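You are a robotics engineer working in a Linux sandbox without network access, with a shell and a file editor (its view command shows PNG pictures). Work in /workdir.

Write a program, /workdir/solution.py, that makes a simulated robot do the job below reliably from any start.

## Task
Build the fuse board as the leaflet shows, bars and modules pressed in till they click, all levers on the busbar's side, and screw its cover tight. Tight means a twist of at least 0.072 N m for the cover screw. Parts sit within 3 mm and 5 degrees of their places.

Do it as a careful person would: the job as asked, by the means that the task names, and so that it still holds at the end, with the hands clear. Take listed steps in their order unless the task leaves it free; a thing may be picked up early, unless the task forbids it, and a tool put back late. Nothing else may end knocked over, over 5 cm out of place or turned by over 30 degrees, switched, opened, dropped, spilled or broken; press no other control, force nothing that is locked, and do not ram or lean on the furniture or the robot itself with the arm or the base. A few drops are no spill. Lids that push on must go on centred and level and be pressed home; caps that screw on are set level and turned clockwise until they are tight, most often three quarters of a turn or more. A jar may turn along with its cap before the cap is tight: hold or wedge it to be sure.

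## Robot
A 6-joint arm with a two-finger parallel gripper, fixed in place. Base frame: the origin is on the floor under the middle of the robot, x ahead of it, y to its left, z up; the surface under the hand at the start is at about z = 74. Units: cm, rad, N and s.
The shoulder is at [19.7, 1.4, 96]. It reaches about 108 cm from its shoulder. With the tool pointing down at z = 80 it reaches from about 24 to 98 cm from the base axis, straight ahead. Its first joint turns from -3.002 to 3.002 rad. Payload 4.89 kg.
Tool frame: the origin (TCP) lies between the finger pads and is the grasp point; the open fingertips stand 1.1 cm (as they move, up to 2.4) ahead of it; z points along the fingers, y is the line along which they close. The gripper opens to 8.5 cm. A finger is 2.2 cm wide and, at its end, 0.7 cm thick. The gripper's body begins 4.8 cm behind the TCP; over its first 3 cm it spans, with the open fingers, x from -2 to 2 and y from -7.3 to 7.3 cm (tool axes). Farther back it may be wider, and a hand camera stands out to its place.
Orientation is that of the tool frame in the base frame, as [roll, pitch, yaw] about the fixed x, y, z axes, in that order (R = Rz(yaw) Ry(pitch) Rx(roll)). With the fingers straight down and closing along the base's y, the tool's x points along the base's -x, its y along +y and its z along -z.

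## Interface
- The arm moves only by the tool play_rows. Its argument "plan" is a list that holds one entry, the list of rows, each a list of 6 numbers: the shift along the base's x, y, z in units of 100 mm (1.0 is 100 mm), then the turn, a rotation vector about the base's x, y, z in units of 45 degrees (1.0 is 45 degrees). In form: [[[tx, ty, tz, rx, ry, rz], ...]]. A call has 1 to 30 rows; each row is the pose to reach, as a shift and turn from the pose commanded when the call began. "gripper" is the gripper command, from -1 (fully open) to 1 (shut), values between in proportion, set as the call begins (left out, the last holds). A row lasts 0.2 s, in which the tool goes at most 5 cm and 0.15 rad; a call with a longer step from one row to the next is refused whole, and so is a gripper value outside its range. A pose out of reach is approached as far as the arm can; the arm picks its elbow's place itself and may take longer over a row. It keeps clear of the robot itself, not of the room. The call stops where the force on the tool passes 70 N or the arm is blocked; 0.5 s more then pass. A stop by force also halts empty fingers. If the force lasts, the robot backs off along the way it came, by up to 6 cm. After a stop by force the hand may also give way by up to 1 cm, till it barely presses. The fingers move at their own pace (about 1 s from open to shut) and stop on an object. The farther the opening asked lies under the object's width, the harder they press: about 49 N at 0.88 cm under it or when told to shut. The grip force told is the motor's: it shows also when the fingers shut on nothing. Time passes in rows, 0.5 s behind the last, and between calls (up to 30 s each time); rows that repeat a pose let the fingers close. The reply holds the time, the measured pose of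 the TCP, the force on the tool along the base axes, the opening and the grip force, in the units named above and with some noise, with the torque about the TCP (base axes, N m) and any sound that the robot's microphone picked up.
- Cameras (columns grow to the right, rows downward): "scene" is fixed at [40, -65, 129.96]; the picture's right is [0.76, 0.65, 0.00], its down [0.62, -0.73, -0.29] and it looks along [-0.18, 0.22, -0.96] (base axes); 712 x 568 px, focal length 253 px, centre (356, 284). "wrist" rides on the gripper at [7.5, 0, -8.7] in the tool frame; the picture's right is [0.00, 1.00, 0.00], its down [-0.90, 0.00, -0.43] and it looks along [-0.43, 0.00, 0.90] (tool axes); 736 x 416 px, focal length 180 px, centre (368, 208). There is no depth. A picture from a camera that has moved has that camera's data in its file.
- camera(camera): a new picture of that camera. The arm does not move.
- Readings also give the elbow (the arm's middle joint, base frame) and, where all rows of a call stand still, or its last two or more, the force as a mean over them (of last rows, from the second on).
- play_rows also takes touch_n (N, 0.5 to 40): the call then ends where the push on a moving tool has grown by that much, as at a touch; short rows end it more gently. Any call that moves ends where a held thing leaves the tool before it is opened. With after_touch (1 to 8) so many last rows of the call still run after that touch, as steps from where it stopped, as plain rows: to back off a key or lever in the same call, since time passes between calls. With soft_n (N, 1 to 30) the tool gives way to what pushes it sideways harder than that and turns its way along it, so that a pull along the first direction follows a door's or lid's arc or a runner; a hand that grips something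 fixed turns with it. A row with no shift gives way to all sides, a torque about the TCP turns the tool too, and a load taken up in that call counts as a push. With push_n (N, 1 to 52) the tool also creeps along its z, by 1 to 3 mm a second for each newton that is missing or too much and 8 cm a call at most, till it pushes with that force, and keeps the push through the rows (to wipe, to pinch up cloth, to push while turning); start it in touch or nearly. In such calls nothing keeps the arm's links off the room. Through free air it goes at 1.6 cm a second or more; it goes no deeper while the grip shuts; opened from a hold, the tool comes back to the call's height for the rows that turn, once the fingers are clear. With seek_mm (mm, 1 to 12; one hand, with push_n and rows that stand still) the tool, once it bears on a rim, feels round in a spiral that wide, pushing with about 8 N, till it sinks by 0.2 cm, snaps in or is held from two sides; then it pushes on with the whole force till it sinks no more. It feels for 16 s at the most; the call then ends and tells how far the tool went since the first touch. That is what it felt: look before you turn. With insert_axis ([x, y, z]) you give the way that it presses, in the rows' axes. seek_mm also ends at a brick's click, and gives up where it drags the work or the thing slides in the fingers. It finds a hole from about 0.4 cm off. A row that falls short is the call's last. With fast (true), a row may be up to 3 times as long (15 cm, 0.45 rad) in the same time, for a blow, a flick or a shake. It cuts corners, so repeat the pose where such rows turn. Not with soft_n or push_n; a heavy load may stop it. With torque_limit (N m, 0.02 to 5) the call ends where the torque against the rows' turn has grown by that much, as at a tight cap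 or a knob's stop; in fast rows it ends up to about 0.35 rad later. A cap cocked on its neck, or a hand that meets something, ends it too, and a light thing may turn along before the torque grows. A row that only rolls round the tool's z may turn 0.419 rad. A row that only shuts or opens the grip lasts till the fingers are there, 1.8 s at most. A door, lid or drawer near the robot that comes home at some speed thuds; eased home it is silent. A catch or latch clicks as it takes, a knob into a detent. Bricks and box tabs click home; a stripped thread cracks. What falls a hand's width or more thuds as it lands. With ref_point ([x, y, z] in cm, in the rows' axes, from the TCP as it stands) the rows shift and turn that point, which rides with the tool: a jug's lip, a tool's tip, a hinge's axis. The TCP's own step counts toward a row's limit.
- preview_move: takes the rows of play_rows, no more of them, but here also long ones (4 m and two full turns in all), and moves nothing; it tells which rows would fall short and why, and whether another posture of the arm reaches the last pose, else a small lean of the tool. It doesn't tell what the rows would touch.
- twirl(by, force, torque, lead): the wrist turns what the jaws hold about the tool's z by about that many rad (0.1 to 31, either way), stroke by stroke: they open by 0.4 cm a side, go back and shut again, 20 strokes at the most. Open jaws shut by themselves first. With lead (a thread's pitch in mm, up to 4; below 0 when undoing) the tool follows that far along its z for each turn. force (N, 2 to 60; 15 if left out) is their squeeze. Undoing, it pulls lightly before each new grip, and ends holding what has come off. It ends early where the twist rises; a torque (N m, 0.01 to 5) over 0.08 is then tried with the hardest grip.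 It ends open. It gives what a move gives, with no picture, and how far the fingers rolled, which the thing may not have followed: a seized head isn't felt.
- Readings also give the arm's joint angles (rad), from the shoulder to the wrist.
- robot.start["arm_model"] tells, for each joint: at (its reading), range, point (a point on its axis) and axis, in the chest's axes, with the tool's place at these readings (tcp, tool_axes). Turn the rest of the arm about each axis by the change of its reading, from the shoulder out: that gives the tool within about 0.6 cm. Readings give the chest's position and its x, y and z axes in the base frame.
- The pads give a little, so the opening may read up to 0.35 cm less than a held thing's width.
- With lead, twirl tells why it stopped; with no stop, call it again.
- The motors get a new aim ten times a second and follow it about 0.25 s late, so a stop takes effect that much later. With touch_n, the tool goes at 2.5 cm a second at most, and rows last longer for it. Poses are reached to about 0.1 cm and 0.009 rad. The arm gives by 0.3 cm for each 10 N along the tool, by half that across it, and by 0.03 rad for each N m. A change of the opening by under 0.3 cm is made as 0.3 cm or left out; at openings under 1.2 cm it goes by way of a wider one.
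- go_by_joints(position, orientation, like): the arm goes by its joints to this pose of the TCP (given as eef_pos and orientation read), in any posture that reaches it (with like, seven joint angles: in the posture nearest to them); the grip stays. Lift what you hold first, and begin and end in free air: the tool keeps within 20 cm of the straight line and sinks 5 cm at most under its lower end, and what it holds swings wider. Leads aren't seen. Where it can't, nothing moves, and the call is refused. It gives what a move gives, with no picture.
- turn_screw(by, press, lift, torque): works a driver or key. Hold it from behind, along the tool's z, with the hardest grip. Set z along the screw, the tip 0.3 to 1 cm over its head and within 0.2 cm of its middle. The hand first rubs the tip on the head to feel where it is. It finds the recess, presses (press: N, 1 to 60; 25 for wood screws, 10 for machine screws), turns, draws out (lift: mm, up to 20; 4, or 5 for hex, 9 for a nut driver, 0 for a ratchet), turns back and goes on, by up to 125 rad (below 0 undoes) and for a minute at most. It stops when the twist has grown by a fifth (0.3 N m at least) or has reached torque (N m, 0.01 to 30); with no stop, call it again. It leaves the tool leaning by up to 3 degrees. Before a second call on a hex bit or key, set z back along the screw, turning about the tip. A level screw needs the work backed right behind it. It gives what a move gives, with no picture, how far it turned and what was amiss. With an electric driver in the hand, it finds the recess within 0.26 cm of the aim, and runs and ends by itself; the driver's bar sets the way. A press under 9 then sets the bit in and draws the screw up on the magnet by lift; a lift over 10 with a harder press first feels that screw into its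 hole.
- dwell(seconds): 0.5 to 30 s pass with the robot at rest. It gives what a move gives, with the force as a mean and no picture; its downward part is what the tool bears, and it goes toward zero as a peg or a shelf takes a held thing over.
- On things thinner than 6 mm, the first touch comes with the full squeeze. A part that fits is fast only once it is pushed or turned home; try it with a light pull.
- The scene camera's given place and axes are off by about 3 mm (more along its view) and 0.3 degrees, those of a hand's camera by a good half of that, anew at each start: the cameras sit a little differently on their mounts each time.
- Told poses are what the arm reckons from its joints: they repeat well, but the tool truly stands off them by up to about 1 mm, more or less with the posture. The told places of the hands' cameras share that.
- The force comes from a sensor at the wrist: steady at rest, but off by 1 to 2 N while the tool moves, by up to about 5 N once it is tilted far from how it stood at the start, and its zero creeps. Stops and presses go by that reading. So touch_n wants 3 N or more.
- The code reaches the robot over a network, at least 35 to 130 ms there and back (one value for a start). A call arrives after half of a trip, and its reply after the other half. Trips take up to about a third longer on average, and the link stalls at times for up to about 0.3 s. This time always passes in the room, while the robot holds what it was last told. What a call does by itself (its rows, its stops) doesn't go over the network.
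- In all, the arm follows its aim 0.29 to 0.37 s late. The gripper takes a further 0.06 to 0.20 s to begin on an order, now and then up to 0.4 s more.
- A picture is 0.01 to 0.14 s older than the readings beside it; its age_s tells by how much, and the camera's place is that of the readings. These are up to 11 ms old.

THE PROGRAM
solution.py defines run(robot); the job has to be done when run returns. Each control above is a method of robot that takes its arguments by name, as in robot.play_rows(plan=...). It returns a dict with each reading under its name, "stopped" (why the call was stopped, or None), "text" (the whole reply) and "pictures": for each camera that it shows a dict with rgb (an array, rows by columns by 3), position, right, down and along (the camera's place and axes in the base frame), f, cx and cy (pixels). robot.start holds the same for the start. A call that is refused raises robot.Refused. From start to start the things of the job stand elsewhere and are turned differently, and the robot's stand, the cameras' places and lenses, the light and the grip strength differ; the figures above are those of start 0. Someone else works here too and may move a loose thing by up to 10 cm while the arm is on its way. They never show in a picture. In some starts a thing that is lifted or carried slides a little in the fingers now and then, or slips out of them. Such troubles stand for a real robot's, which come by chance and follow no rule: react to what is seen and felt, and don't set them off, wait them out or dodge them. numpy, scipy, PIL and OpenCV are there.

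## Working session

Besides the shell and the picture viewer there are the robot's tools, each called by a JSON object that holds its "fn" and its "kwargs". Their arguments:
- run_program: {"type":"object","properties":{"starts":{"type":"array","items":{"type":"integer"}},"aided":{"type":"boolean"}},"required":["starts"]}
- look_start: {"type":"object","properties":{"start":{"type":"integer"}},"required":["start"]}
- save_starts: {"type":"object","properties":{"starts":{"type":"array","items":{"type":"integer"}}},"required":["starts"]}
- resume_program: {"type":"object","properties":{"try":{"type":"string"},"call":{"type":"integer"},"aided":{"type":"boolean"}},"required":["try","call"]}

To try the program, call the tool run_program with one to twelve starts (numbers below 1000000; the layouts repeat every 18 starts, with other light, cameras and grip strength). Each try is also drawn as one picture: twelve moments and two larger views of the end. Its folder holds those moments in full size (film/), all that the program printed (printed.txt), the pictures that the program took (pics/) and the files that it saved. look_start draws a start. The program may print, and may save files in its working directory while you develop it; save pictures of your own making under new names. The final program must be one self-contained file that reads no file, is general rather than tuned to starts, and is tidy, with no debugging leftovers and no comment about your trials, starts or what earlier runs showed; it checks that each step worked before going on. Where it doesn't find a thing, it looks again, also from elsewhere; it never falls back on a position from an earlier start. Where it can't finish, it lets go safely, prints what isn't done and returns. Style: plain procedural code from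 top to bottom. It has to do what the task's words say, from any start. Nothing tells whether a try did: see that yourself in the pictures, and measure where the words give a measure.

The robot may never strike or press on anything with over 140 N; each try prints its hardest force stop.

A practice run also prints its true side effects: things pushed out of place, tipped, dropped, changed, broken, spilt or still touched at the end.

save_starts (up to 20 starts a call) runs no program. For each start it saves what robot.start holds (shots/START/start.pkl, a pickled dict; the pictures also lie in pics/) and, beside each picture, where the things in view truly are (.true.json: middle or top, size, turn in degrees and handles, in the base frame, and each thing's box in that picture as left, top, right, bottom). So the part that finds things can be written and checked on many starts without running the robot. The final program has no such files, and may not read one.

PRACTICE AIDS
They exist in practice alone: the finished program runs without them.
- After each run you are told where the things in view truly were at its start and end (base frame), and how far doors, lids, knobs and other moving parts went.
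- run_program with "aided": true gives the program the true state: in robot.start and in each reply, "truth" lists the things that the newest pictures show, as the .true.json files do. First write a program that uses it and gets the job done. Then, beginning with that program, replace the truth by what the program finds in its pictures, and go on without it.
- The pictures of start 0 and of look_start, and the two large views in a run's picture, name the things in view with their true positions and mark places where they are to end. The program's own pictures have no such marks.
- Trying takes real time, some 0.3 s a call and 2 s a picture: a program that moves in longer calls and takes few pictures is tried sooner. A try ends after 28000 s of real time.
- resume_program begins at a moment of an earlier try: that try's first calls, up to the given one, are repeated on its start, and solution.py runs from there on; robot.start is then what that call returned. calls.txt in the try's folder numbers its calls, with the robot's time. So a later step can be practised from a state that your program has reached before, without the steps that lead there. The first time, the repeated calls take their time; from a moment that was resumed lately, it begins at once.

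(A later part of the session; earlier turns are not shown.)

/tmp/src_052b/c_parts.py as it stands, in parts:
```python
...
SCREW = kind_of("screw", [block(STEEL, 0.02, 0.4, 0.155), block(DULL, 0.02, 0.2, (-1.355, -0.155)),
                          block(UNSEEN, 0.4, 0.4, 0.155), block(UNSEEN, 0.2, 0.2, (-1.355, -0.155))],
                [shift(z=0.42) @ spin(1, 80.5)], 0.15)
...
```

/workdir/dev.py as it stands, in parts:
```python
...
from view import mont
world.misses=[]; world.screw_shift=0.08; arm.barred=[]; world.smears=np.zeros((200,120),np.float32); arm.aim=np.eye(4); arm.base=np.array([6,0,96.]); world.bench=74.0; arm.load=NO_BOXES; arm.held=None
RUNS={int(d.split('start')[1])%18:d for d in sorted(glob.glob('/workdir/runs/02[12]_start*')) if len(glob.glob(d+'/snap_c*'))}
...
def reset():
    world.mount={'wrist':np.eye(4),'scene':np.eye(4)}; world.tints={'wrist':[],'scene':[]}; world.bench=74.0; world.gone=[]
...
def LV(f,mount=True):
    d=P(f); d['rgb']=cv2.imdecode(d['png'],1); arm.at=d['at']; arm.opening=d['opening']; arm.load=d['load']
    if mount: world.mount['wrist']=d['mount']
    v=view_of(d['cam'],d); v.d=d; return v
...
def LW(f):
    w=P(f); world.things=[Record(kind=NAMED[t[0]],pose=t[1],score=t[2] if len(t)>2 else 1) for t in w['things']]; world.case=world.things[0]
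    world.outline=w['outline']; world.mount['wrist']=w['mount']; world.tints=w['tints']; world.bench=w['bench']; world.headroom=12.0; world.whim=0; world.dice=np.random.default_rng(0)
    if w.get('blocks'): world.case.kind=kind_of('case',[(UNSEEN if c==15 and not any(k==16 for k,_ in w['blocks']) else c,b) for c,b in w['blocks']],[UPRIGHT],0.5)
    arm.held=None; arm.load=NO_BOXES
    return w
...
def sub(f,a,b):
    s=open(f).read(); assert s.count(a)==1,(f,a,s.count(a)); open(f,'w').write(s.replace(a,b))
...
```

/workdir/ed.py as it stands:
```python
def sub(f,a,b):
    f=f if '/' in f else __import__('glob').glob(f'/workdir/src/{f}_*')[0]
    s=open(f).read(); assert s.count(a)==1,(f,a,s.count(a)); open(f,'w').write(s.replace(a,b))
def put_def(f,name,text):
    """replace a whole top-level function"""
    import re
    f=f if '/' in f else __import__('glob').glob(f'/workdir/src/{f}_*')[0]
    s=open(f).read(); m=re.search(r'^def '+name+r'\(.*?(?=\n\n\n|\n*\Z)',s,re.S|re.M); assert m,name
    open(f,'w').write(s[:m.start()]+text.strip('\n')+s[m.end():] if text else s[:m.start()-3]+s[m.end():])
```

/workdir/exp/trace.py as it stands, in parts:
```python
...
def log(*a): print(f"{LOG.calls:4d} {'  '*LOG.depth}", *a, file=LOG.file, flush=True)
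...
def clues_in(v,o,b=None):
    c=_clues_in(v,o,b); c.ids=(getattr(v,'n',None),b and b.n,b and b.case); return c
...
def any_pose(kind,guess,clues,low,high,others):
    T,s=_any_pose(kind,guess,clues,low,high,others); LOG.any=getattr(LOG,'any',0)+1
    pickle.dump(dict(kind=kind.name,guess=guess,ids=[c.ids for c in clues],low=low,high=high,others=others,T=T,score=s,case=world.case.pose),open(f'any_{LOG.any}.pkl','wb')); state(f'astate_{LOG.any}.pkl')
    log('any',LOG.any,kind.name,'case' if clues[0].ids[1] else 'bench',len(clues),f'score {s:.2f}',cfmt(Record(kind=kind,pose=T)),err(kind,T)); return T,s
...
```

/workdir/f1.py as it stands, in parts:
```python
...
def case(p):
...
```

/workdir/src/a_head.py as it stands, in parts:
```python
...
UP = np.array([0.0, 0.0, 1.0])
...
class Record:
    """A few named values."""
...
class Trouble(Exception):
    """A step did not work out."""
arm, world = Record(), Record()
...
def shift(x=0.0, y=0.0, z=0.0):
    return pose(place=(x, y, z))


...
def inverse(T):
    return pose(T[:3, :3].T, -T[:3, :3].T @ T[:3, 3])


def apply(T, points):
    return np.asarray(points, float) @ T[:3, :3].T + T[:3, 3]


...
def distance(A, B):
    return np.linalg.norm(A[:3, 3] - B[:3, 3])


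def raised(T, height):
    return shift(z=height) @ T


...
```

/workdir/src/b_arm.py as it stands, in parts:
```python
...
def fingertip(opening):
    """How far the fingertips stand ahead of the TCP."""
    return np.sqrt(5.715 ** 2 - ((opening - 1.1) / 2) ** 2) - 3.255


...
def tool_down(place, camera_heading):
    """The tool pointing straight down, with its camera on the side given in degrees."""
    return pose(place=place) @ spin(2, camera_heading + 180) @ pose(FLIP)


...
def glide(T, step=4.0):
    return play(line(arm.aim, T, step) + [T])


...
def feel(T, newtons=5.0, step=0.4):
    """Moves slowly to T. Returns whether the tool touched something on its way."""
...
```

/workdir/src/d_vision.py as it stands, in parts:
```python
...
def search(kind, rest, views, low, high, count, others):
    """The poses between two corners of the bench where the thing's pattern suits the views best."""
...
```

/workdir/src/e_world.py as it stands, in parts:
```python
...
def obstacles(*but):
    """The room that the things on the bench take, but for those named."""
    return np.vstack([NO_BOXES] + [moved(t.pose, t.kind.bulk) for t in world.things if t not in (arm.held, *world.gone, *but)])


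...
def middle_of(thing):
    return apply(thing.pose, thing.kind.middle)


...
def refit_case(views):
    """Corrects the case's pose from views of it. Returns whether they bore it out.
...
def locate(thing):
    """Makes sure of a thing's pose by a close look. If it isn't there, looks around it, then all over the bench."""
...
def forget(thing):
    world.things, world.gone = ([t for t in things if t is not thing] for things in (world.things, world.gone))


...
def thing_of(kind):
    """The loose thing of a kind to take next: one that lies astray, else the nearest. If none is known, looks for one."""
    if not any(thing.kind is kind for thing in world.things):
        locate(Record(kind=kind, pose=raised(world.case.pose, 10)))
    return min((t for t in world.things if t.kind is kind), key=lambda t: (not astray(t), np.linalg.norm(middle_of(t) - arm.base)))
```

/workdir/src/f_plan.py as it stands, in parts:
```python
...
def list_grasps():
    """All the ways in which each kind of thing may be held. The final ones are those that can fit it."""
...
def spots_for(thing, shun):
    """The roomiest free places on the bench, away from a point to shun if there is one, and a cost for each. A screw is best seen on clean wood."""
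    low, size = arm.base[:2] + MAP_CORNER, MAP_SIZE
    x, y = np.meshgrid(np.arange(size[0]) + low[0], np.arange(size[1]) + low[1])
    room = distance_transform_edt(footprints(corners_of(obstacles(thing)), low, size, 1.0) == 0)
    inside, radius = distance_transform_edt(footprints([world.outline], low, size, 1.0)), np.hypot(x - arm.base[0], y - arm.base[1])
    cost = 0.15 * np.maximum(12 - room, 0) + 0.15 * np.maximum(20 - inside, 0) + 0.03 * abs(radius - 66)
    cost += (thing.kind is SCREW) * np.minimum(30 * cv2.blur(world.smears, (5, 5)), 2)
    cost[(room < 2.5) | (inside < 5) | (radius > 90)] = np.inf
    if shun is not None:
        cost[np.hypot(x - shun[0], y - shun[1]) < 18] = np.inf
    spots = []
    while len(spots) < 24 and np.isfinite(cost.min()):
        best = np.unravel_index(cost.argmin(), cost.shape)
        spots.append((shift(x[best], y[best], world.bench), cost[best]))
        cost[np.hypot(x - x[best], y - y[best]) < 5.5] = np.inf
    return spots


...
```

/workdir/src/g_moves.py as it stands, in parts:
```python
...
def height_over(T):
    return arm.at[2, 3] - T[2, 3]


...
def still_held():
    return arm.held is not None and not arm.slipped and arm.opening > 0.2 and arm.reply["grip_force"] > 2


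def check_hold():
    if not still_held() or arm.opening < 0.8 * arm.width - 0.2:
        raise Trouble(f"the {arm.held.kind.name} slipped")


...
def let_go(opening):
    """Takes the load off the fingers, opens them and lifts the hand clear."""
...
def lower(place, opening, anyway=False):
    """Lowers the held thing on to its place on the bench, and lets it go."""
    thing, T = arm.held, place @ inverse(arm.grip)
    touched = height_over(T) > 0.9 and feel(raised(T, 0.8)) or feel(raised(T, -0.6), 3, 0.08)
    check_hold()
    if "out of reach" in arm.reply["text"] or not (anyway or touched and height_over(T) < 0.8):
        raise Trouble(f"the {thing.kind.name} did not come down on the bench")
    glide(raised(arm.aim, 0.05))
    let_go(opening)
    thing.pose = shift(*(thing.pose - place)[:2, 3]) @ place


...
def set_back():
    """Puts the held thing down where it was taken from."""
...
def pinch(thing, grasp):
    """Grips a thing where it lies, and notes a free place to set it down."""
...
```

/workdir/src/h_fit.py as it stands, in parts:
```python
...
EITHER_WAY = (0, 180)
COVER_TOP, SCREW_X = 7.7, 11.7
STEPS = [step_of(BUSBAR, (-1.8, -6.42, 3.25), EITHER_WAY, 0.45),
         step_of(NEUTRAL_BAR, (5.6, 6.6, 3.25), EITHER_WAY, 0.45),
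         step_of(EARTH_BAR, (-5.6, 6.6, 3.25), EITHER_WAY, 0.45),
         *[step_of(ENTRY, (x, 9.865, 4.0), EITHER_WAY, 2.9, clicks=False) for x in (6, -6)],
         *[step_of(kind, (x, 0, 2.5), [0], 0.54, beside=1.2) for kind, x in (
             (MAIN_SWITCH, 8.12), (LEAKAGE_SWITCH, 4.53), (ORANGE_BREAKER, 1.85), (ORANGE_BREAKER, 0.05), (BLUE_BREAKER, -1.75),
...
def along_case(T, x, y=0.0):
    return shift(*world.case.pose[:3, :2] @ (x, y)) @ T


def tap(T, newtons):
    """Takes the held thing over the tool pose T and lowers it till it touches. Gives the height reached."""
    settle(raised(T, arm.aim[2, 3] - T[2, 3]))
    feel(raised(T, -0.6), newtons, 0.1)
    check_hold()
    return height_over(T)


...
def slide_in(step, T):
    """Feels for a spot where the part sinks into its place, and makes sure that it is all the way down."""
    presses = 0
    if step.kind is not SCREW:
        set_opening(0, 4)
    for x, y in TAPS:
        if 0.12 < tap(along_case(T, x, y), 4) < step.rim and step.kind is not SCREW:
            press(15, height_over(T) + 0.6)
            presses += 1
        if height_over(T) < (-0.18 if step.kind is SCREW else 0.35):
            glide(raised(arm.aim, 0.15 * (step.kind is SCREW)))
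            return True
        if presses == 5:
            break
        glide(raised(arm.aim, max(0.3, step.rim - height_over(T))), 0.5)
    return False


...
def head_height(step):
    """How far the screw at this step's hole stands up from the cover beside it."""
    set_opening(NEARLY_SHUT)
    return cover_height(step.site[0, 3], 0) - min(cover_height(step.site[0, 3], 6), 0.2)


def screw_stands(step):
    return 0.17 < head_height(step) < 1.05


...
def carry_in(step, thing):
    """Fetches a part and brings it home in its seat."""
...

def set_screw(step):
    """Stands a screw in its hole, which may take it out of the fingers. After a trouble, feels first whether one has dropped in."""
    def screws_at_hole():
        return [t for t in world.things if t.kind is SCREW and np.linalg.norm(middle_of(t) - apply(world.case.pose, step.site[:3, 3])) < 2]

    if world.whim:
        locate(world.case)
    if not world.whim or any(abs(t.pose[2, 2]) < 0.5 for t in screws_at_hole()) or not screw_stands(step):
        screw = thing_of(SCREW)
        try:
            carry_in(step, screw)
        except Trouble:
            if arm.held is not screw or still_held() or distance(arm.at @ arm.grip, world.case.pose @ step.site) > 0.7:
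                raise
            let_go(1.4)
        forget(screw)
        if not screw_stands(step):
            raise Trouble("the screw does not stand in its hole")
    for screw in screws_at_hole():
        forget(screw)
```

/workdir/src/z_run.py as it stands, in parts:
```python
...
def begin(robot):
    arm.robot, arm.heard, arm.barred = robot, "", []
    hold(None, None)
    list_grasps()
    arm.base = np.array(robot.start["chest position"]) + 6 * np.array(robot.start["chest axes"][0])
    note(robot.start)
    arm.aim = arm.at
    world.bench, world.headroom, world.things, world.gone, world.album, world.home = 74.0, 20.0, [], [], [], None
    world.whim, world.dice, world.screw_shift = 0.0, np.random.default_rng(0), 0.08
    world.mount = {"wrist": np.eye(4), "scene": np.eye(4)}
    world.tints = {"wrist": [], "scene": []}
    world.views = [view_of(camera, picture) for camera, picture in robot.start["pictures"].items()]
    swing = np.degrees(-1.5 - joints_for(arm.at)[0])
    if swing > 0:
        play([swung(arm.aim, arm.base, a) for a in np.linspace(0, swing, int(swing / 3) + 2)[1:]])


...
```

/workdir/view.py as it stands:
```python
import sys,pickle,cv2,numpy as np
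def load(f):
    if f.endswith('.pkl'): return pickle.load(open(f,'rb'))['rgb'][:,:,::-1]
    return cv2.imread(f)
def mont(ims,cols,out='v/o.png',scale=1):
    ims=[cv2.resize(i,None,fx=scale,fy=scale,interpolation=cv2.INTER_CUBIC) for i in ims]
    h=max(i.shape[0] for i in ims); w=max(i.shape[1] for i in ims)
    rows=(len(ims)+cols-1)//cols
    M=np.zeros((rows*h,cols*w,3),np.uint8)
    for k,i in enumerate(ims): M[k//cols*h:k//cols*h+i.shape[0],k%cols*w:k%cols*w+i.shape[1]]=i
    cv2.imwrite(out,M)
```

```bash
cd /workdir && ./lg 056_start181 1055 1156 170 | head -40; for f in runs/05[2-6]*/log.txt runs/04*/log.txt; do grep -B3 -A5 "seat TROUBLE the screw slipped" $f | sed 's/  */ /g' | cut -c1-150 | sed "s|^|${f:5:12} |"; done | grep -v "find \|album\|refit" | head -70
```

```text
1058 touch 0.32 over aim; z 2.03 F [ 1.3 -0.7 -0.9]
1061 pick screw w 0.88 grip 38.6
1064 grip [] view 163 changed [0. 0. 0.] 0.0 
1064 refit case True 0.62 view 163 moved [0.01 0.03] 0.1 
1070 tap 0.17 at [ 1.166e+01 -1.000e-02 8.870e+00] F [ 1.7 1.5 -0.2]
1071 . [ 47.89 -30.13 85.26] F [ 1.4 1.2 -1.4] w 0.4 stopped in row 2: the held thing left the tool; the commanded pose is now the measured one []
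1071 seat TROUBLE the screw slipped
1079 touch 1.3 over aim; z 11.05 F [ 1.7 1.7 -0.6]
1084 touch 0.37 over aim; z 10.12 F [ 1. 1.5 -0.8]
1086 head_height 0.93
1086 set_screw DONE screw t 2210 real 1969 cpu 193 mem 515
1095 album 4 True [0.57, 0.57] view 167 moved [-0.01 -0.02] 0.0 
1097 confirm screw True view 168 [88.49 10.64 74.42] yaw 64.0 up [-0.99 0. 0.17] 
1097 plan screw last False w 0.8 back [-0.99 -0. 0.17] open 2.4/2.4 to [ 32.7 -55.52 74.42] yaw -120.0 up [-0.99 0. 0.17] q [-1.3 0.6 1.8 2.4 1.6 0.8]
1100 refit screw True 0.43 view 169 moved [0. 0.] 0.0 
1106 touch 0.28 over aim; z 2.38 F [ 0.5 1.1 -0.5]
1109 pick screw w 0.88 grip 37.1
1112 grip [0.43] view 170 changed [0. 0. 0.] 0.0 
1115 touch 0.51 over aim; z 2.41 F [ 0.9 1.8 -1.7]
1122 confirm screw True view 171 [ 32.67 -55.64 74.42] yaw -116.0 up [-0.99 0. 0.17] 
1122 plan screw last True w 0.8 back [-0.28 -0. 0.96] open 2.4/1.4 to [ 68.23 -43.03 82.7 ] yaw -155.2 up [0. 0. 1.] q [-0.7 0.9 1.1 1.8 1.8 2. ]
1125 refit screw True 0.43 view 172 moved [0. 0.] 0.0 
1131 touch 0.32 over aim; z 2.03 F [ 1.3 -0.9 -0.8]
1134 pick screw w 0.88 grip 37.3
1136 grip [] view 173 changed [0. 0. 0.] 0.0 
1136 refit case True 0.45 view 173 moved [ 0.03 -0.02] 0.1 
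1140 tap -0.32 at [-11.78 -0.03 8.38] F [ 0. 1.1 -0.9]
1141 seat screw h -0.31 off [-0.07 -0.02]
1149 touch 1.22 over aim; z 10.97 F [ 0.9 1.4 -1.5]
1154 touch 0.35 over aim; z 10.1 F [ 1. 1.5 -1.8]
1156 head_height 0.87
1156 set_screw DONE screw t 2375 real 2078 cpu 200 mem 515
055_start177  970 grip [0.37] view 165 changed [0. 0. 0.] 0.0 
055_start177  975 tap TROUBLE the screw slipped
055_start177  975 seat TROUBLE the screw slipped
055_start177  984 touch 0.73 over aim; z 10.98 F [0. 1.1 0.8]
055_start177  986 head_height 0.83
055_start177  986 set_screw DONE screw t 2117 real 1765 cpu 164 mem 548
056_start181 1070 tap 0.17 at [ 1.166e+01 -1.000e-02 8.870e+00] F [ 1.7 1.5 -0.2]
056_start181 1071 . [ 47.89 -30.13 85.26] F [ 1.4 1.2 -1.4] w 0.4 stopped in row 2: the held thing left the tool; the commanded pose is now the measured one []
056_start181 1071 seat TROUBLE the screw slipped
056_start181 1079 touch 1.3 over aim; z 11.05 F [ 1.7 1.7 -0.6]
056_start181 1084 touch 0.37 over aim; z 10.12 F [ 1. 1.5 -0.8]
056_start181 1086 head_height 0.93
056_start181 1086 set_screw DONE screw t 2210 real 1969 cpu 193 mem 515
056_start183 1181 tap -0.11 at [-11.71 0.05 8.59] F [1.6 0.2 0.2]
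056_start183 1182 . [ 76.86 -36.14 85.22] F [ 1.7 1. -0.2] w 0.48 stopped in row 3: the held thing left the tool; the commanded pose is now the measured one []
056_start183 1182 seat TROUBLE the screw slipped
056_start183 1190 touch 1.19 over aim; z 10.94 F [1.4 0.7 1.4]
056_start183 1195 touch 0.34 over aim; z 10.09 F [1.1 0.5 0.6]
056_start183 1197 head_height 0.85
056_start183 1197 set_screw DONE screw t 2591 real 2065 cpu 204 mem 510
056_start186 1090 grip [] view 190 changed [0. 0. 0.] 0.0 
056_start186 1095 tap TROUBLE the screw slipped
056_start186 1095 seat TROUBLE the screw slipped
056_start186 1104 touch 1.24 over aim; z 10.99 F [-0.6 0.1 -0.6]
056_start186 1109 touch 0.38 over aim; z 10.13 F [-0.4 -0.1 -0.5]
056_start186 1111 head_height 0.86
056_start186 1111 set_screw DONE screw t 2508 real 2107 cpu 251 mem 564
041_start72/  765 grip [] view 89 changed [0. 0. 0.] 0.0 
041_start72/  769 tap TROUBLE the screw slipped out of the fingers
041_start72/  769 seat TROUBLE the screw slipped out of the fingers
041_start72/  769 install TROUBLE the screw slipped out of the fingers
041_start72/  770 . [ 56.97 -37.5 86.56] F [-0.7 -0.1 -1. ] w 0.0 stopped in row 3: the held thing left the tool; the commanded pose is now the measured one []
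041_start72/  776 confirm screw False view 92 [ 56.94 -38.99 74.42] yaw -14.4 up [-0.99 0. 0.17] 
041_start72/  778 confirm screw False view 93 [ 56.94 -38.99 74.42] yaw -14.4 up [-0.99 0. 0.17] 
045_start110 1027 . [ 71.43 -28.49 84.83] F [ 1. -1.6 -0.9] w 0.38 stopped in row 19: the held thing left the tool; the commanded pose is now the measured one []
045_start110 1027 tap TROUBLE the screw slipped out of the fingers
045_start110 1027 seat TROUBLE the screw slipped out of the fingers
045_start110 1027 set_screw TROUBLE the screw slipped out of the fingers
045_start110 1041 any 1 screw case 4 score 0.17 [-11.4 -0.6 8.4] tilt 160 
045_start110 1041 find_again screw True astray True [-11.4 -0.6 8.4] tilt 160
045_start110 1041 recover done
046_start120 1253 tap 0.16 at [11.68 0.04 8.85] F [-0.2 -2. -0.7]
046_start120 1256 tap TROUBLE the screw slipped out of the fingers
046_start120 1256 seat TROUBLE the screw slipped out of the fingers
046_start120 1256 set_screw TROUBLE the screw slipped out of the fingers
046_start120 1270 any 7 screw case 4 score 0.11 [11.9 -0.4 8.4] tilt 152 
046_start120 1274 neighbours [0.54] 
046_start127  947 tap 0.14 at [11.65 -0.02 8.84] F [ 0.2 0.5 -2.7]
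046_start127  950 tap 0.14 at [11.67 -0.15 8.84] F [ 0. 0.3 -2.7]
046_start127  953 tap TROUBLE the screw slipped out of the fingers
046_start127  953 seat TROUBLE the screw slipped out of the fingers
046_start127  953 set_screw TROUBLE the screw slipped out of the fingers
046_start127  967 any 1 screw case 4 score 0.18 [11.8 -0.5 8.5] tilt 30 
046_start127  967 find_again screw True astray True [11.8 -0.5 8.5] tilt 30
046_start127  967 recover done
046_start129 1433 tap 0.14 at [11.77 0.04 8.84] F [0.8 0.1 0.1]
046_start129 1436 tap TROUBLE the screw slipped out of the fingers
046_start129 1436 seat TROUBLE the screw slipped out of the fingers
046_start129 1436 set_screw TROUBLE the screw slipped out of the fingers
046_start129 1450 any 1 screw case 4 score 0.19 [12. -0.1 8.5] tilt 147 
046_start129 1450 find_again screw True astray True [12. -0.1 8.5] tilt 147
046_start129 1450 recover done
```

```bash
cd /workdir && cat > t143.py <<'EOF'
from dev import *
import dev,re,os
list_grasps()
def pairs(dr):
    L=open(dr+'/log.txt').read().split('\n'); out=[]; last=None; pend=None
    for l in L:
        m=re.search(r'album 4 True .* view (\d+)',l)
        if m:
            if pend is not None and last: out.append((last,int(m[1]),pend)); 
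            last=int(m[1]); pend=None
        m=re.match(r' *(\d+) +set_screw DONE',l)
        if m: pend=int(m[1])
    return out[:2]
def load(dr,n):
    vs=[LV(f'{dr}/view_{k:03d}.pkl') for k in range(n-3,n+1)]
    return vs
if __name__=='__main__':
  for dr in sorted(sum((glob.glob(p) for p in sys.argv[1:]),[])):
    for k,(a,b,call) in enumerate(pairs(dr)):
        st=sorted(glob.glob(dr+'/state_*')); st=[s for s in st if int(s[-8:-4])<=call][-1]
        reset(); w=LW(st); arm.base=w['base']; world.gone=[]
        A=load(dr,a); C=world.case.pose; refit_case(A)
        for v in A: v.case=world.case.pose
        B=load(dr,b); refit_case(B); C=world.case.pose
        if max(np.linalg.norm(u.told[:3,3]-v.told[:3,3]) for u,v in zip(A,B))>1: print(dr[-3:],k,'views differ'); continue
        clues=[clues_in(v,obstacles(),u) for v,u in zip(B,A)]
        site=C@STEPS[-2+k].site; t=time.time()
        T,s=any_pose(SCREW,site,clues,np.r_[site[:2,3]-2.5,81],np.r_[site[:2,3]+2.5,84],obstacles())
        print(dr[-3:],k,f'score {s:.2f}',(apply(inverse(site),apply(T,SCREW.middle))*(1,1,1)).round(1),f'up {T[2,2]:.2f}',f'{time.time()-t:.0f}s',flush=True)
EOF
(python t143.py 'runs/056_*' > o1.txt 2>&1 &  python t143.py 'runs/055_*' > o2.txt 2>&1; wait); cat o1.txt o2.txt | tail -50
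```

```text
180 0 score 0.11 [-0.1 -0.5 -0.4] up -0.42 8s
180 1 score 0.05 [-0.1 -0.4 -0.4] up -0.52 8s
181 0 score 0.14 [-0.7  0.6 -0.3] up -0.80 7s
181 1 score 0.06 [ 0.3  0.4 -0.3] up -0.66 7s
182 0 score 0.04 [-0.   0.  -0.2] up -0.91 8s
182 1 score 0.03 [ 0.3 -0.4 -0.4] up 0.25 8s
183 0 score 0.05 [ 0.1  0.  -0.2] up 0.94 7s
183 1 score 0.07 [-0.2  0.1 -0.6] up 0.41 7s
184 0 score 0.07 [-0.1 -0.2 -0.4] up -0.22 8s
184 1 score 0.10 [ 0.1 -0.4 -0.5] up -0.17 6s
185 0 score 0.15 [ 0.2 -0.1 -0.2] up -0.91 8s
185 1 score 0.13 [ 0.2 -0.2 -0.4] up -0.44 8s
186 0 score 0.09 [ 0.2  0.1 -0.2] up -0.90 7s
186 1 score 0.04 [ 0.6 -0.4 -0.4] up 0.87 7s
187 0 score 0.07 [ 0.3  0.  -0.4] up 0.91 7s
187 1 score 0.01 [ 0.6 -0.7 -0.2] up -0.85 7s
189 0 score 0.07 [ 0.1 -0.  -0.2] up 0.88 6s
189 1 score 0.05 [ 0.2 -0.2 -0.2] up 0.83 3s
170 0 score 0.02 [-0.1  0.1 -0.2] up -0.64 7s
170 1 score 0.03 [ 0.3 -0.3 -0.1] up -0.17 8s
172 0 score 0.06 [ 0.  -0.1 -0.2] up -0.85 7s
172 1 score 0.06 [ 0.3 -0.4 -0.4] up -0.55 7s
173 0 score 0.06 [ 0.2 -0.2 -0.4] up 0.89 7s
173 1 score 0.06 [ 0.3 -0.2 -0.4] up -0.27 8s
174 0 score 0.08 [-0.3  0.4 -0.4] up -0.40 8s
174 1 score 0.11 [-0.2 -0.  -0.4] up 0.89 7s
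175 0 score 0.05 [ 0.  -0.1 -0.3] up -0.25 7s
175 1 score 0.08 [ 0.1 -0.2 -0.2] up 0.87 6s
176 0 score 0.14 [ 0.2  0.2 -0.4] up 0.85 8s
176 1 score 0.03 [-0.1  0.  -0.4] up 0.82 8s
177 0 score 0.06 [ 0.1  0.1 -0.3] up 0.95 8s
177 1 score 0.04 [ 0.3 -0.3 -0.5] up -0.26 8s
178 0 score 0.03 [-0. -0.  0.] up -0.52 7s
178 1 score 0.06 [ 0.1  0.1 -0.2] up -0.43 7s
179 0 score 0.06 [-0.1 -0.1 -0.3] up -0.88 4s
179 1 score 0.11 [ 0.2 -0.6 -0.3] up -0.68 5s
```

```bash
cd /workdir && python - <<'EOF'
import glob,re
for f in sorted(glob.glob('runs/04[5-9]*/log.txt')+glob.glob('runs/05*/log.txt')):
    L=open(f).read().split('\n'); seq=[]; cur=None
    for l in L:
        if re.search(r'pick screw w',l): cur=[]
        m=re.search(r'tap (-?[\d.]+) at \[(.*?)\]',l)
        if m and cur is not None: p=[float(x) for x in m[2].split()]; cur.append(f"{float(m[1]):.2f}({abs(p[0])-11.7:+.2f},{p[1]*(1 if p[0]>0 else -1):+.2f})")
        if cur is not None and 'tap TROUBLE' in l: cur.append('TAPSLIP')
        if cur is not None and re.search(r'seat (screw|TROUBLE)',l): seq.append(' '.join(cur)+(' SLIP' if 'TROUBLE' in l else '')); cur=None
    if seq and any(' ' in s for s in seq): print(f[5:17],' | '.join(s[:150] for s in seq))
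    globals().setdefault('A',[]).extend(seq)
print(len(A),sum(' ' not in s for s in A))
EOF
```

```text
045_start110 -0.17(+0.05,+0.04) | TAPSLIP SLIP
045_start114 -0.28(-0.02,+0.03) | -0.02(+0.01,-0.06) -0.02(+0.00,+0.09) -0.04(+0.06,-0.11) 0.28(-0.12,+0.06) 0.28(-0.08,-0.14) -0.37(+0.09,-0.01)
046_start120 0.16(-0.02,+0.04) TAPSLIP SLIP | 0.08(+0.03,+0.02) 0.41(+0.13,+0.11) 0.38(+0.14,-0.10) -0.30(-0.07,+0.04)
046_start121 -0.40(-0.06,+0.02) | 0.07(-0.02,-0.00) -0.34(+0.08,+0.08)
046_start125 -0.02(+0.00,-0.02) -0.05(-0.02,-0.10) -0.04(-0.04,+0.12) -0.01(+0.06,-0.14) -0.03(+0.07,+0.06) -0.31(-0.09,-0.03)
046_start127 0.14(-0.05,-0.02) 0.14(-0.03,-0.15) TAPSLIP SLIP | -0.01(+0.01,+0.04) -0.39(+0.06,+0.06)
046_start129 0.14(+0.07,+0.04) TAPSLIP SLIP
055_start172 0.09(+0.12,+0.01) 0.10(+0.01,-0.06) -0.31(-0.08,+0.09) | -0.32(+0.02,-0.01)
055_start173 -0.03(+0.03,-0.07) -0.01(-0.03,-0.13) -0.03(-0.03,+0.13) -0.01(+0.06,-0.10) -0.34(+0.07,+0.07) | -0.11(+0.04,+0.01) 0.20(+0.11,+0.08) 0.19(+0.12,-0.05) -0.10(-0.01,+0.11) -0.10(+0.01,-0.11) 0.20(+0.16,+0.05) -0.33(-0.06,-0.02)
055_start175 -0.45(+0.00,+0.03) | -0.02(-0.04,-0.02) 0.29(+0.11,+0.06) 0.29(+0.07,-0.11) -0.00(-0.03,+0.12) -0.02(-0.08,-0.11) 0.28(+0.18,+0.02) -0.04(-0.12,+0.02) 0.28(+0.05,+0.17) 0.
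055_start176 0.08(+0.00,+0.09) -0.24(-0.11,-0.04) | -0.01(+0.05,-0.07) -0.28(+0.10,+0.04)
055_start177 TAPSLIP SLIP | -0.25(+0.02,-0.07)
056_start180 0.06(-0.03,-0.03) 0.36(-0.04,-0.18) -0.34(-0.05,+0.06) | -0.25(-0.02,+0.02)
056_start181 0.17(-0.04,-0.01) SLIP | -0.32(+0.08,+0.03)
056_start182 -0.31(+0.07,-0.00) | 0.08(+0.02,+0.03) 0.39(+0.10,+0.15) -0.17(+0.03,-0.07) 0.08(-0.06,+0.11) -0.33(-0.02,-0.02)
056_start183 -0.28(-0.05,+0.00) | -0.11(+0.01,-0.05) SLIP
056_start185 -0.33(+0.01,+0.05) | -0.06(-0.07,-0.06) -0.22(+0.01,+0.06)
056_start186 -0.33(-0.01,+0.04) | TAPSLIP SLIP
056_start187 -0.35(+0.04,+0.00) | 0.02(+0.03,-0.00) 0.33(+0.13,+0.13) 0.02(+0.07,-0.11) 0.31(-0.04,+0.12) -0.38(-0.08,-0.10)
59 36
```

```bash
cd /workdir && ls exp; ls -t exp/*.py | head -3 | xargs -n1 sh -c 'echo "## $0"; head -c 2500 $0'; sed -n '1060,1090p' runs/056_start181/calls.txt | cut -c1-170; ls runs/056_start181/state_* | tail -8
```

```text
dbg.py
drops.py
e1.py
e10.py
e11.py
e12.py
e13.py
e14.py
e15.py
e16.py
e2.py
e3.py
e4.py
e5.py
e6.py
e7.py
e8.py
e9.py
inject.py
lib0.py
lib1.py
r1.py
reach.py
res.py
s1.py
s2.py
s3.py
s4.py
s5.py
s6.py
trace.py
## exp/trace.py


import pickle, time, traceback, sys
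LOG = Record(share=0, shares=[], n=0, truth=None, calls=0, file=open('log.txt','w'), t0=time.time(), depth=0)
def log(*a): print(f"{LOG.calls:4d} {'  '*LOG.depth}", *a, file=LOG.file, flush=True)
def fmt(T): return f"{T[:3,3].round(2)} yaw {heading(T[:3,0]):.1f} up {T[2,:3].round(2)}"
def state(name):
    pickle.dump(dict(things=[(t.kind.name,t.pose,getattr(t,'score',1)) for t in world.things],outline=getattr(world,'outline',None),mount=world.mount['wrist'],tints=world.tints,bench=world.bench,
        base=arm.base,more=dict(home=world.home),calls=LOG.calls,blocks=world.case.kind.blocks if hasattr(world,'case') else None),open(name,'wb'))
def look(camera="wrist"):
    r = arm.robot.camera(camera=camera); p = r["pictures"][camera]; LOG.n += 1; LOG.calls += 1; LOG.truth = r.get('truth')
    d = {k: v for k, v in p.items() if k != 'rgb'}
    d.update(png=cv2.imencode('.png', p['rgb'])[1], cam=camera, at=arm.at, opening=arm.opening, load=arm.load, mount=world.mount['wrist'], truth=r.get('truth'),
             tints=world.tints, things=[(t.kind.name, t.pose) for t in world.things], held=arm.held and (arm.held.kind.name, arm.grip))
    pickle.dump(d, open(f'view_{LOG.n:03d}.pkl', 'wb'))
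    world.view = view_of(camera, p); world.view.n = LOG.n
    return world.view
def err(kind,T):
    if not LOG.truth: return ''
    c=apply(T,kind.middle if kind.name!='case' else CASE.middle); m=[q for q in LOG.truth if kind.name in q['name'] and (kind.name!='cover' or 'screw' not in q['name'])]
    if not m: return ''
    q=min(m,key=lambda q:np.linalg.norm(c-q['centre'])); return f"err {(c-q['centre']).round(2)} tyaw {q.get('yaw')} tilt {q.get('tilt')}"
_note=note
def note(reply):
    LOG.calls+=1; _note(reply)
    extra=[l for l in reply['text'].split('\n') if l.startswith('heard')]
    if getattr(LOG,'verbose',0) or extra or (reply.get('stopped') and 'as was asked' not in reply['stopped']) or 'out of reach' in reply['text']: log('   .',arm.at[:3,3].round(2),'F',arm.force,'w',arm.opening,reply.get('stopped'),extra)
def traced(name,show):
    f=globals()[name]
    def g(*a,**k):
        LOG.depth+=1
        try: r=f(*a,**k)
        except Trouble as e: LOG.depth-=1; log(name,'TROUBLE',e); raise
        LOG.depth-=1; s=show(r,*a,**k)
        if s: log(name,s)
        return r
    globals()[name]=g
_find=find
def find(kind,*a):
    r=_find(kind,*a); log('find',kind.name,[(round(float(s),2),T[:2,3].round(1).tolist()) for s,T in r]); return r## exp/reach.py


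import pickle
def run(robot):
    begin(robot)
    q0 = np.array([-0.6, 0.3, 1.5, 1.8, 1.57, 0.0])
    travel(links_at(q0)[2])
    print(arm.reply["joint angles"], joints_for(arm.at).round(2))
    dice, out = np.random.default_rng(1), []
    for n in range(500):
        q = q0.copy()
        q[2] = dice.uniform(0.8, 2.4); q[1] = dice.uniform(0.0, 0.7)
        while True:
            q[3:] = q[1] + q[2] + dice.uniform(-1.25, 1.25), dice.uniform(0.3, 2.85), dice.uniform(-2.95, 2.95)
            if links_at(q)[2][2, 2] < -0.3 and links_at(q)[2][2, 2] > -0.85: break
        if n == 0: q = np.array([-0.6, 0.82, 1.61, 3.02, 2.61, -2.05])
        qs = [q0 + (q - q0) * k / 12 for k in range(1, 13)]
        rows = [np.r_[(T[:3, 3] - arm.aim[:3, 3]) / 10, rotation_vector(T[:3, :3] @ arm.aim[:3, :3].T) / (np.pi / 4)].tolist() for T in (links_at(x)[2] for x in qs)]
        try: text = robot.preview_move(plan=[rows])["text"]
        except robot.Refused as e: text = "refused " + str(e)
        out.append((qs, text))
        if n < 3: print(q.round(2), text[:600])
    pickle.dump(out, open("reach.pkl", "wb"))
## exp/s6.py
def run(robot):
    restore(robot)
    for step in STEPS[-2:]: persist(picture_case); persist(set_screw,step)
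    persist(picture_case); persist(tighten,STEPS[-2:]); persist(put_back)
1060 2157.1 s play_rows
1061 2163.8 s play_rows
1062 2167.1 s play_rows
1063 2167.1 s camera
1064 2168.7 s play_rows
1065 2169.7 s play_rows
1066 2172.0 s play_rows
1067 2173.1 s play_rows
1068 2174.2 s play_rows
1069 2178.4 s play_rows
1070 2179.3 s play_rows
1071 2180.4 s play_rows
1072 2182.0 s play_rows
1073 2183.7 s play_rows
1074 2184.8 s play_rows
1075 2185.9 s play_rows
1076 2189.8 s play_rows
1077 2190.9 s play_rows
1078 2195.1 s play_rows
1079 2196.6 s play_rows
1080 2197.6 s play_rows
1081 2199.5 s play_rows
1082 2200.7 s play_rows
1083 2207.0 s play_rows
1084 2208.9 s play_rows
1085 2210.0 s play_rows
1086 2211.8 s play_rows
1087 2215.1 s play_rows
1088 2215.2 s camera
1089 2218.7 s play_rows
1090 2218.8 s camera
runs/056_start181/state_0692.pkl
runs/056_start181/state_0737.pkl
runs/056_start181/state_0828.pkl
runs/056_start181/state_1012.pkl
runs/056_start181/state_1085.pkl
runs/056_start181/state_1155.pkl
runs/056_start181/state_1277.pkl
runs/056_start181/state_1290.pkl
```

```bash
cd /workdir && cat exp/res.py; head -c 1500 exp/inject.py
```

```text
import base64,zlib
def restore(robot):
    w=pickle.loads(zlib.decompress(base64.b64decode("eJytmntcFNcVxxfY5SUKyMNdREBARVCk8dlPpXMFKypqFB8xUWsRVjEikt3FKIkWTXyg+6kmDo2vJhirJdEYmwSl1mauj5ha0ar9JIqPRtQiihGfidZqOnvvuevH0Z0dljt/5GTZO19/5/zOvXNnZsv0FdX9dORYICbZfW0FM4tmWMUp8v/r83KtZtEeWVQyu3h+6tS8ORZz6uySQtvMXIsld75oD5pqMefNKbLaLCV5NnGNaDeQkaLdryifDlkjZuuWiJle08RlYo6YlO2Vrc/WLxUL/OyGfNv8YrPjJO/pA8Ty5fR7H7vXQHHUqFHDf5IP8p9snU2cVp5ZJq7rtnfvexelDXsfVE5pc03SwWFA1f9NK3sRrad/FypgHPt+1bqhuaaeQ7FOcfxEjmaBfCjLQcrvnz5uCqIso0Bv97Xm5RbmWmTdBSFPKy8If1Z3pn9xxqTi7f84I4hL5VHL5MoUmnOnF5ptYoFvQYCjNgVtnq5MmJzr5xvrtg4Y+R9p9zt1p3vXnxLe7nViZNqOy9KrHevqum/LQdXk71ekajLuGyk2Lfh4peWisPBq3J7BPUY7c90+YmJj6a4mwZt8uiAcrZUPu8ZcTQXRmf7Wc7F+fYLPOuW3seZZzK/nW2bONVtUUyj5fdc+lT4fCqH/GlaaOLJR2vTbpk/vHL4shKaNGPfmlRy0SOxfetV3ixB3MyULn7gsLBh79V7A4Ebhf2F/zfrsixfw0aDzPXzuNjttjEp55Uz/nduEwFObi9M/bEkKH9wIrlwlnVGkEGe15Rblq6Yw6uCBx7/Z0iDcGFeFz2xocEo5HLKiyP+1sQj+LrBx7PuDFbr0P+WYsFKURx1HUvhm8NrcGTevOFMwkBRUxTf/qqFh3IQD0rycrCGdDtUJKx7+/FHZpevS2s7WnC3Xx6IBC+cF+ej/LL07dsXRCcO/l86VhQVVzqqTsn369T+paxSsX+ed3LrqSf3re+/5OCvuK+GN8B1Z9etbIv536RX+YSu+Y+ILMtVk768MHWbr9JWw8Vq/2nJ7pTDo+PXORSubhRs96noe3z8SvXGkLvh0XYlU+u66oTUPm4UhC+cemZNTKQUG53ew+/bFxQrZ33ksO3LBkFvB0U7ZZrvfnBJb4cwi83PKHpntvZS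uB33U14PyzJ06XWPGtxNG79PpLsoxRI5fZCR/9OIgnW4nxLJB1RGF+3U6jM4GroC4Wo7hGWcDj8kxUY4n5ZgGcaAcj8txtBxr5Vgsx4NyXCzHL+W4XI575LhCjjVyPJ5RHTFRjqflOECOF+QYst+hpzpCL8fLGbNSGvc5dM5KqdrnqIjdMHtOSZH6mmX1+izA0d2LfvaLx+MrBkoP8ruvjrmdLfxYtbBdyvldQua58p2fLB4o3Np+S/9YHtd78/CLPSePF94aM77r2n1lwqhJAU31P2RLRyYN+vf7r4yXGscssj2Sx11Z/WXm7IcLJS3O2Q22mUU2q+i4jhlet8y02hyXsWdV+8gfppZnBlVFvC/PxjJhZ89h1HmXI0/s/oiMjH45xc3Ix6nbycihn7ob+feuH5ORXVf2cjPywYUPyEhx02A3I19N30hGNs11l9HBdz4hI1cmdXczsu08mtHy+e4yGjKVMtscSnIzclfqDjKyytjNzci73SizqibZzUjLOcpcvLQLGWl2rJNmecJOeU7jspPa/WErOemfgM8tsRummYvyCsQslFNGesuun+bYBj2fIbe+kbagEW2a8fk1a3UFtOpERFtS3i8UWsWR3eS9w7TCOXmzyNYqW/cszjvbxzGXlmemUUAqhoimk6Mrhuhcxcj1vPYuEb5UzPZ1z0wGZjIwEuFzImKs9escx4NWMX9Imrxqf0kCZiwaOyFPmMBibPQ0M1QTk+YWgiG6YIailut8Ur/e5HgoQXTWMacmZknTGH9NTKqrO1LkzuqJPKkn1ROrZPLIHf2xOD3wVEIX6M/HEkRn7vTfbs+Y7dSYrLdpTAJ9F2AyXRBa00tQV8yjnowJdcU86gl1ZL2E+dUzia0ZWGM99WrMbzcTofhNx26q9K60/54j+UjaB5s7KOrZ1iOmg3gvqRMiG/3AmFYxae4JmOljbE+YdPf+ozQfdPJgMn3Uk/sumfT7QMY0qDGhjgLUAGn0qEVMjR6pMqGOAtRV0FhPVSbUEzGdPJjgjcDYGj1Sne/kkjAgAdP6GVkdMTCxC50tYoJODP63ijm0vjR8x9fxTn2M7QmzO2F0QG1AJw8m08fYrpgKj1TnJj0nFuZmFKz3d+D6fgdY/mivbY1RP8FfE3MG6SEj7EPaa2Wq9ic9NxT3IdGPC5Oeo4e63ZI0Mr3cz80GuKY1CDyYoA/O1SONTB/39fSDfYhRK9PbfT2jEFtDNDL93OceD70UiUiojYZ+NWLW6/TfDNNUT3pOPPgeAed2hOuoCTMW/T5c0z7EnU7GpLGDJp2/dCxyf4vDY8gCFYuVOpm+ljCzHGtIVhSOlYk1MUYuTHKJCw/DTURoCBcmXc/9MFnain24MHc7ylhzW+pK1s3LEg9mMmUJf6FsgQfTQnNGh2gNnulPT5jgDYqgXmllqq6fa+F6Q+c3uzcwst5HbG7S6JybAa1hksvpqfao76/3DAvy1sbMJzmx+4t4RMI6tuZFO/XR7yMZs40ak/TlTS9E9Jp8EWmDySZE+7Wjk3V/7KUtGw5qY77tMMkQgIhFqW25MEnZgkIQmfad23NhEg/eC0Okp7ZFcGFSfR0Qafm+Ji5Mqi+K+oujuTCpvhhEls8ucVyY9FY1ju6Pr3XWylTdg8H8wTCfJB5z0x3Tk7nJrpswRyUecxPqiKGumIdH4DcG/7kwoS8x9CkXJswfDPOJCxPmOYZ5z4UJ6xGG9YkLE9ZNDOsoFyas7xjWe61MDXvatnBuHLruqG9KIp330V2g50OUz9ZaxCTx5Xi6pgxP8IhJ7zNDYV7HOFlMr4tngBp0xsF+oy3ml/sTJo/cIWe41w7FGnNXvX+fBL1D18sEWOdZ74dAnf0Q2e7XRHvEPEAWAC8M0cmiNUjwiEnvFR4JTCe7D2V6W5M7sCUXTNX7zRfINSKK7m1ymc/3JfK5/ozEciahLFETk953mGCPyJ6dH6a/Kam9LhD/m+JRVK/zib5e2upJdfgicj+XbuLiu5LJw3clk4fvrnJ347vqswuyzu/wQ/CcSavvqsxjxF9f0GHk4jt99tcsUKaBi+9KJg/flUwevrvK3Y3vqvewF4m/twW6Juu1+q7KpHpu0R9cBRq4+E5SXXVNop58L/DwXcnk4buSycN3V7m3xnc69pJEe+qKwMN3quuKtJrqFXj4Dj1E98mnmiQeviuZPHxXMnn47ip3N76rPl+iDB/6XibrlqTRd1UmvQ7p4f1Rs8TDd+pBKPhswDx8VzJ5+K5k8vDdVe6t8Z36GwIe+WEevtPfp4TCuz1fzMN3+kzVSO+160O5+K5k8vBdyeThu6vc3fiu+syKvkcwYppje62+qzKJnCVGTN97tOfiO7lmBMdh+izdxMV3JZOH70omD99d5d4a3+n6HkufBTS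ZuPhO38fEYvKL6FITF9+pFwmYPPpJj3vGI5YzuS1piNf0fEnJZB4xpot6tojJdLrxSDV3OjYZru/JsJ/3gd9TJsL9cie4v4/x6LeFr8F7L+pZoJNF30nFe6ST6BuR6NRJWVFOvR4zaxMx25/wyB1yxlADzC13WSfUAHuSO32mmogUvrPcPfKdsF5KRgqPmM5WeQR6MTedrJ4vJWONOlWfM5B1yJSIIcLvl+JhrnaE3/LEIO+UZZF1x5hOc0nq/wFG7VSl")))
    arm.robot, arm.heard = robot, ""
    hold(None, None); list_grasps(); arm.base=w['base']; note(robot.start); arm.aim=arm.at; LOG.calls=w['calls']
    named={k.name:k for k,_ in STOCK}
    world.things=[Record(kind=named[t[0]],pose=t[1],score=t[2]) for t in w['things']]; world.case=world.things[0]
    world.outline=w['outline']; world.mount={'wrist':w['mount'],'scene':np.eye(4)}; world.tints=w['tints']; world.bench=w['bench']; world.headroom=12.0
    world.whim=0; world.dice=np.random.default_rng(0); world.views=[]; world.album=[]; world.home=None
    for k,v in w.get('more',{}).items(): setattr(world,k,v)
    world.case.kind=kind_of('case',w['blocks'],[UPRIGHT],0.5)
    if w.get('held'):
        hold(thing_of(named[w['held'][0]]),w['held'][1]); arm.width=arm.opening
    return w


_fetch=fetch
def fetch(thing,goals,fitting):
    tr=_fetch(thing,goals,fitting); rng=LOG.rng
    if fitting and LOG.may and rng.random()<LOG.chance.get(thing.kind.name,0.4):
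        T=tr.place@inverse(arm.grip); mode=rng.choice(['high','any','wide'],p=[.35,.45,.2]); LOG.may=False
        if mode!='high': T=along_case(T,*(rng.uniform(-1,1,2)*((12,9) if mode=='any' else (19,15))-(inverse(world.case.pose)@tr.place)[:2,3]))
        if reachable(hover(T)):
            travel(hover(T)); glide(along_case(arm.aim,*rng.normal(0,.4,2))@spin(0,rng.normal(0,4))@spin(1,rng.normal(0,4)))
            h,g=arm.held,arm.grip; hold(None,None); set_opening(arm.opening+0.9,4); hold(h,g); arm.slipped=True; log('INJECT',thing.kind.name,mode,apply(inverse(world.case.pose),apply(arm.at@g,h.kind.middle)).round(1)); check_hold()
    LOG.may=False
    return tr
_persist3=persist
def persist(job,*d):
    LOG.may=True; return _persist3(job,*d)
_begin=begin
def begin(robot):
    _begin(robot); LOG.rng=np.random.default_rng(int(robot.start['pictures']['scene']['rgb'].sum())); LOG.chance={'screw':.6,'screwdriver':.6,'cover':.6}
```

```bash
cd /workdir && cat > e2.py <<'EOF'
from ed import *
sub('h',"    feel(raised(T, -0.6), newtons, 0.1)\n    check_hold()\n    return height_over(T)","    feel(raised(T, -0.6), newtons, 0.05 if arm.held.kind is SCREW else 0.1)\n    check_hold()\n    return height_over(T)")
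sub('h',"if 0.12 < tap(along_case(T, x, y), 4) < step.rim and step.kind is not SCREW:","if 0.12 < tap(along_case(T, x, y), 3 if step.kind is SCREW else 4) < step.rim and step.kind is not SCREW:")
put_def('h','screw_stands','''
def held_by_hole(step):
    """Grips the screw at this step's hole and pushes it sideways. One that gives way was only lying there, and is laid on the bench."""
    place, opening = world.case.pose @ shift(step.site[0, 3], 0, COVER_TOP), 3.6 + world.whim
    screw = Record(kind=SCREW, pose=place @ SCREW.rests[0])
    T = min((place @ tool_down(fingertip(opening) * UP, turn) for turn in EITHER_WAY), key=strain)
    pinch(screw, Record(tool=T, width=0.8, opening=opening))
    start = raised(arm.aim, fingertip(0.8) - fingertip(opening) + 0.1)
    glide(start)
    if feel(along_case(start, 0, 0.7), 3, 0.1):
        glide(start)
        let_go(opening)
        return True
    world.things.append(screw)
    set_back()
    return False


def screw_stands(step, in_doubt):
    """Feels whether a screw stands in this step's hole. Till it is driven, it is no taller than one that lies beside the hole."""
    height, hole = head_height(step), apply(world.case.pose, step.site[:3, 3])
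    if height < 0.17:
        return False
    for screw in [t for t in world.things if t.kind is SCREW and np.linalg.norm(middle_of(t) - hole) < 2]:
        forget(screw)
    return height < (0.42 if in_doubt else 1.05) or held_by_hole(step)
''')
put_def('h','set_screw','''
def set_screw(step):
    """Stands a screw in its hole, which may take it out of the fingers. After a trouble, feels first whether one has dropped in."""
    if world.whim:
        locate(world.case)
        if screw_stands(step, True):
            return
    screw, slipped = thing_of(SCREW), False
    try:
        carry_in(step, screw)
    except Trouble:
        slipped = arm.held is screw and not still_held() and distance(arm.at @ arm.grip, world.case.pose @ step.site) < 0.7
        if not slipped:
            raise
        let_go(1.4)
    if not screw_stands(step, slipped):
        world.gone += [screw] * (screw in world.things)
        raise Trouble("the screw does not stand in its hole")
''')
sub('g','''        raise Trouble(f"the {thing.kind.name} did not come down on the bench")''','''        world.bumps.append(place[:2, 3])
        raise Trouble(f"the {thing.kind.name} did not come down on the bench")''')
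sub('f','''    if shun is not None:
''','''    cost += sum(3 * (np.hypot(x - bump[0], y - bump[1]) < 12) for bump in world.bumps)
    if shun is not None:
''')
sub('z',"world.whim, world.dice, world.screw_shift = 0.0, np.random.default_rng(0), 0.08","world.whim, world.dice, world.screw_shift, world.bumps = 0.0, np.random.default_rng(0), 0.08, []")
EOF
python e2.py; sed -i 's/^world.misses=\[\];/world.bumps=[]; world.misses=[];/' dev.py; cat mkres.py
```

```text
import sys,pickle,base64,zlib
w=pickle.load(open(sys.argv[1],'rb'))
if len(sys.argv)>2:
    v=pickle.load(open(sys.argv[2],'rb')); w['things']=[(n,p,1) for n,p in v['things']]; w['held']=v['held']; w['mount']=v['mount']
blob=base64.b64encode(zlib.compress(pickle.dumps(w))).decode()
open('exp/res.py','w').write(f'''

import base64,zlib
def restore(robot):
    w=pickle.loads(zlib.decompress(base64.b64decode("{blob}")))
    arm.robot, arm.heard = robot, ""
    hold(None, None); list_grasps(); arm.base=w['base']; note(robot.start); arm.aim=arm.at; LOG.calls=w['calls']
    named={{k.name:k for k,_ in STOCK}}
    world.things=[Record(kind=named[t[0]],pose=t[1],score=t[2]) for t in w['things']]; world.case=world.things[0]
    world.outline=w['outline']; world.mount={{'wrist':w['mount'],'scene':np.eye(4)}}; world.tints=w['tints']; world.bench=w['bench']; world.headroom=12.0
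    world.whim=0; world.dice=np.random.default_rng(0); world.views=[]; world.album=[]; world.home=None
    for k,v in w.get('more',{{}}).items(): setattr(world,k,v)
    world.case.kind=kind_of('case',w['blocks'],[UPRIGHT],0.5)
    if w.get('held'):
        hold(thing_of(named[w['held'][0]]),w['held'][1]); arm.width=arm.opening
    return w
''')
```

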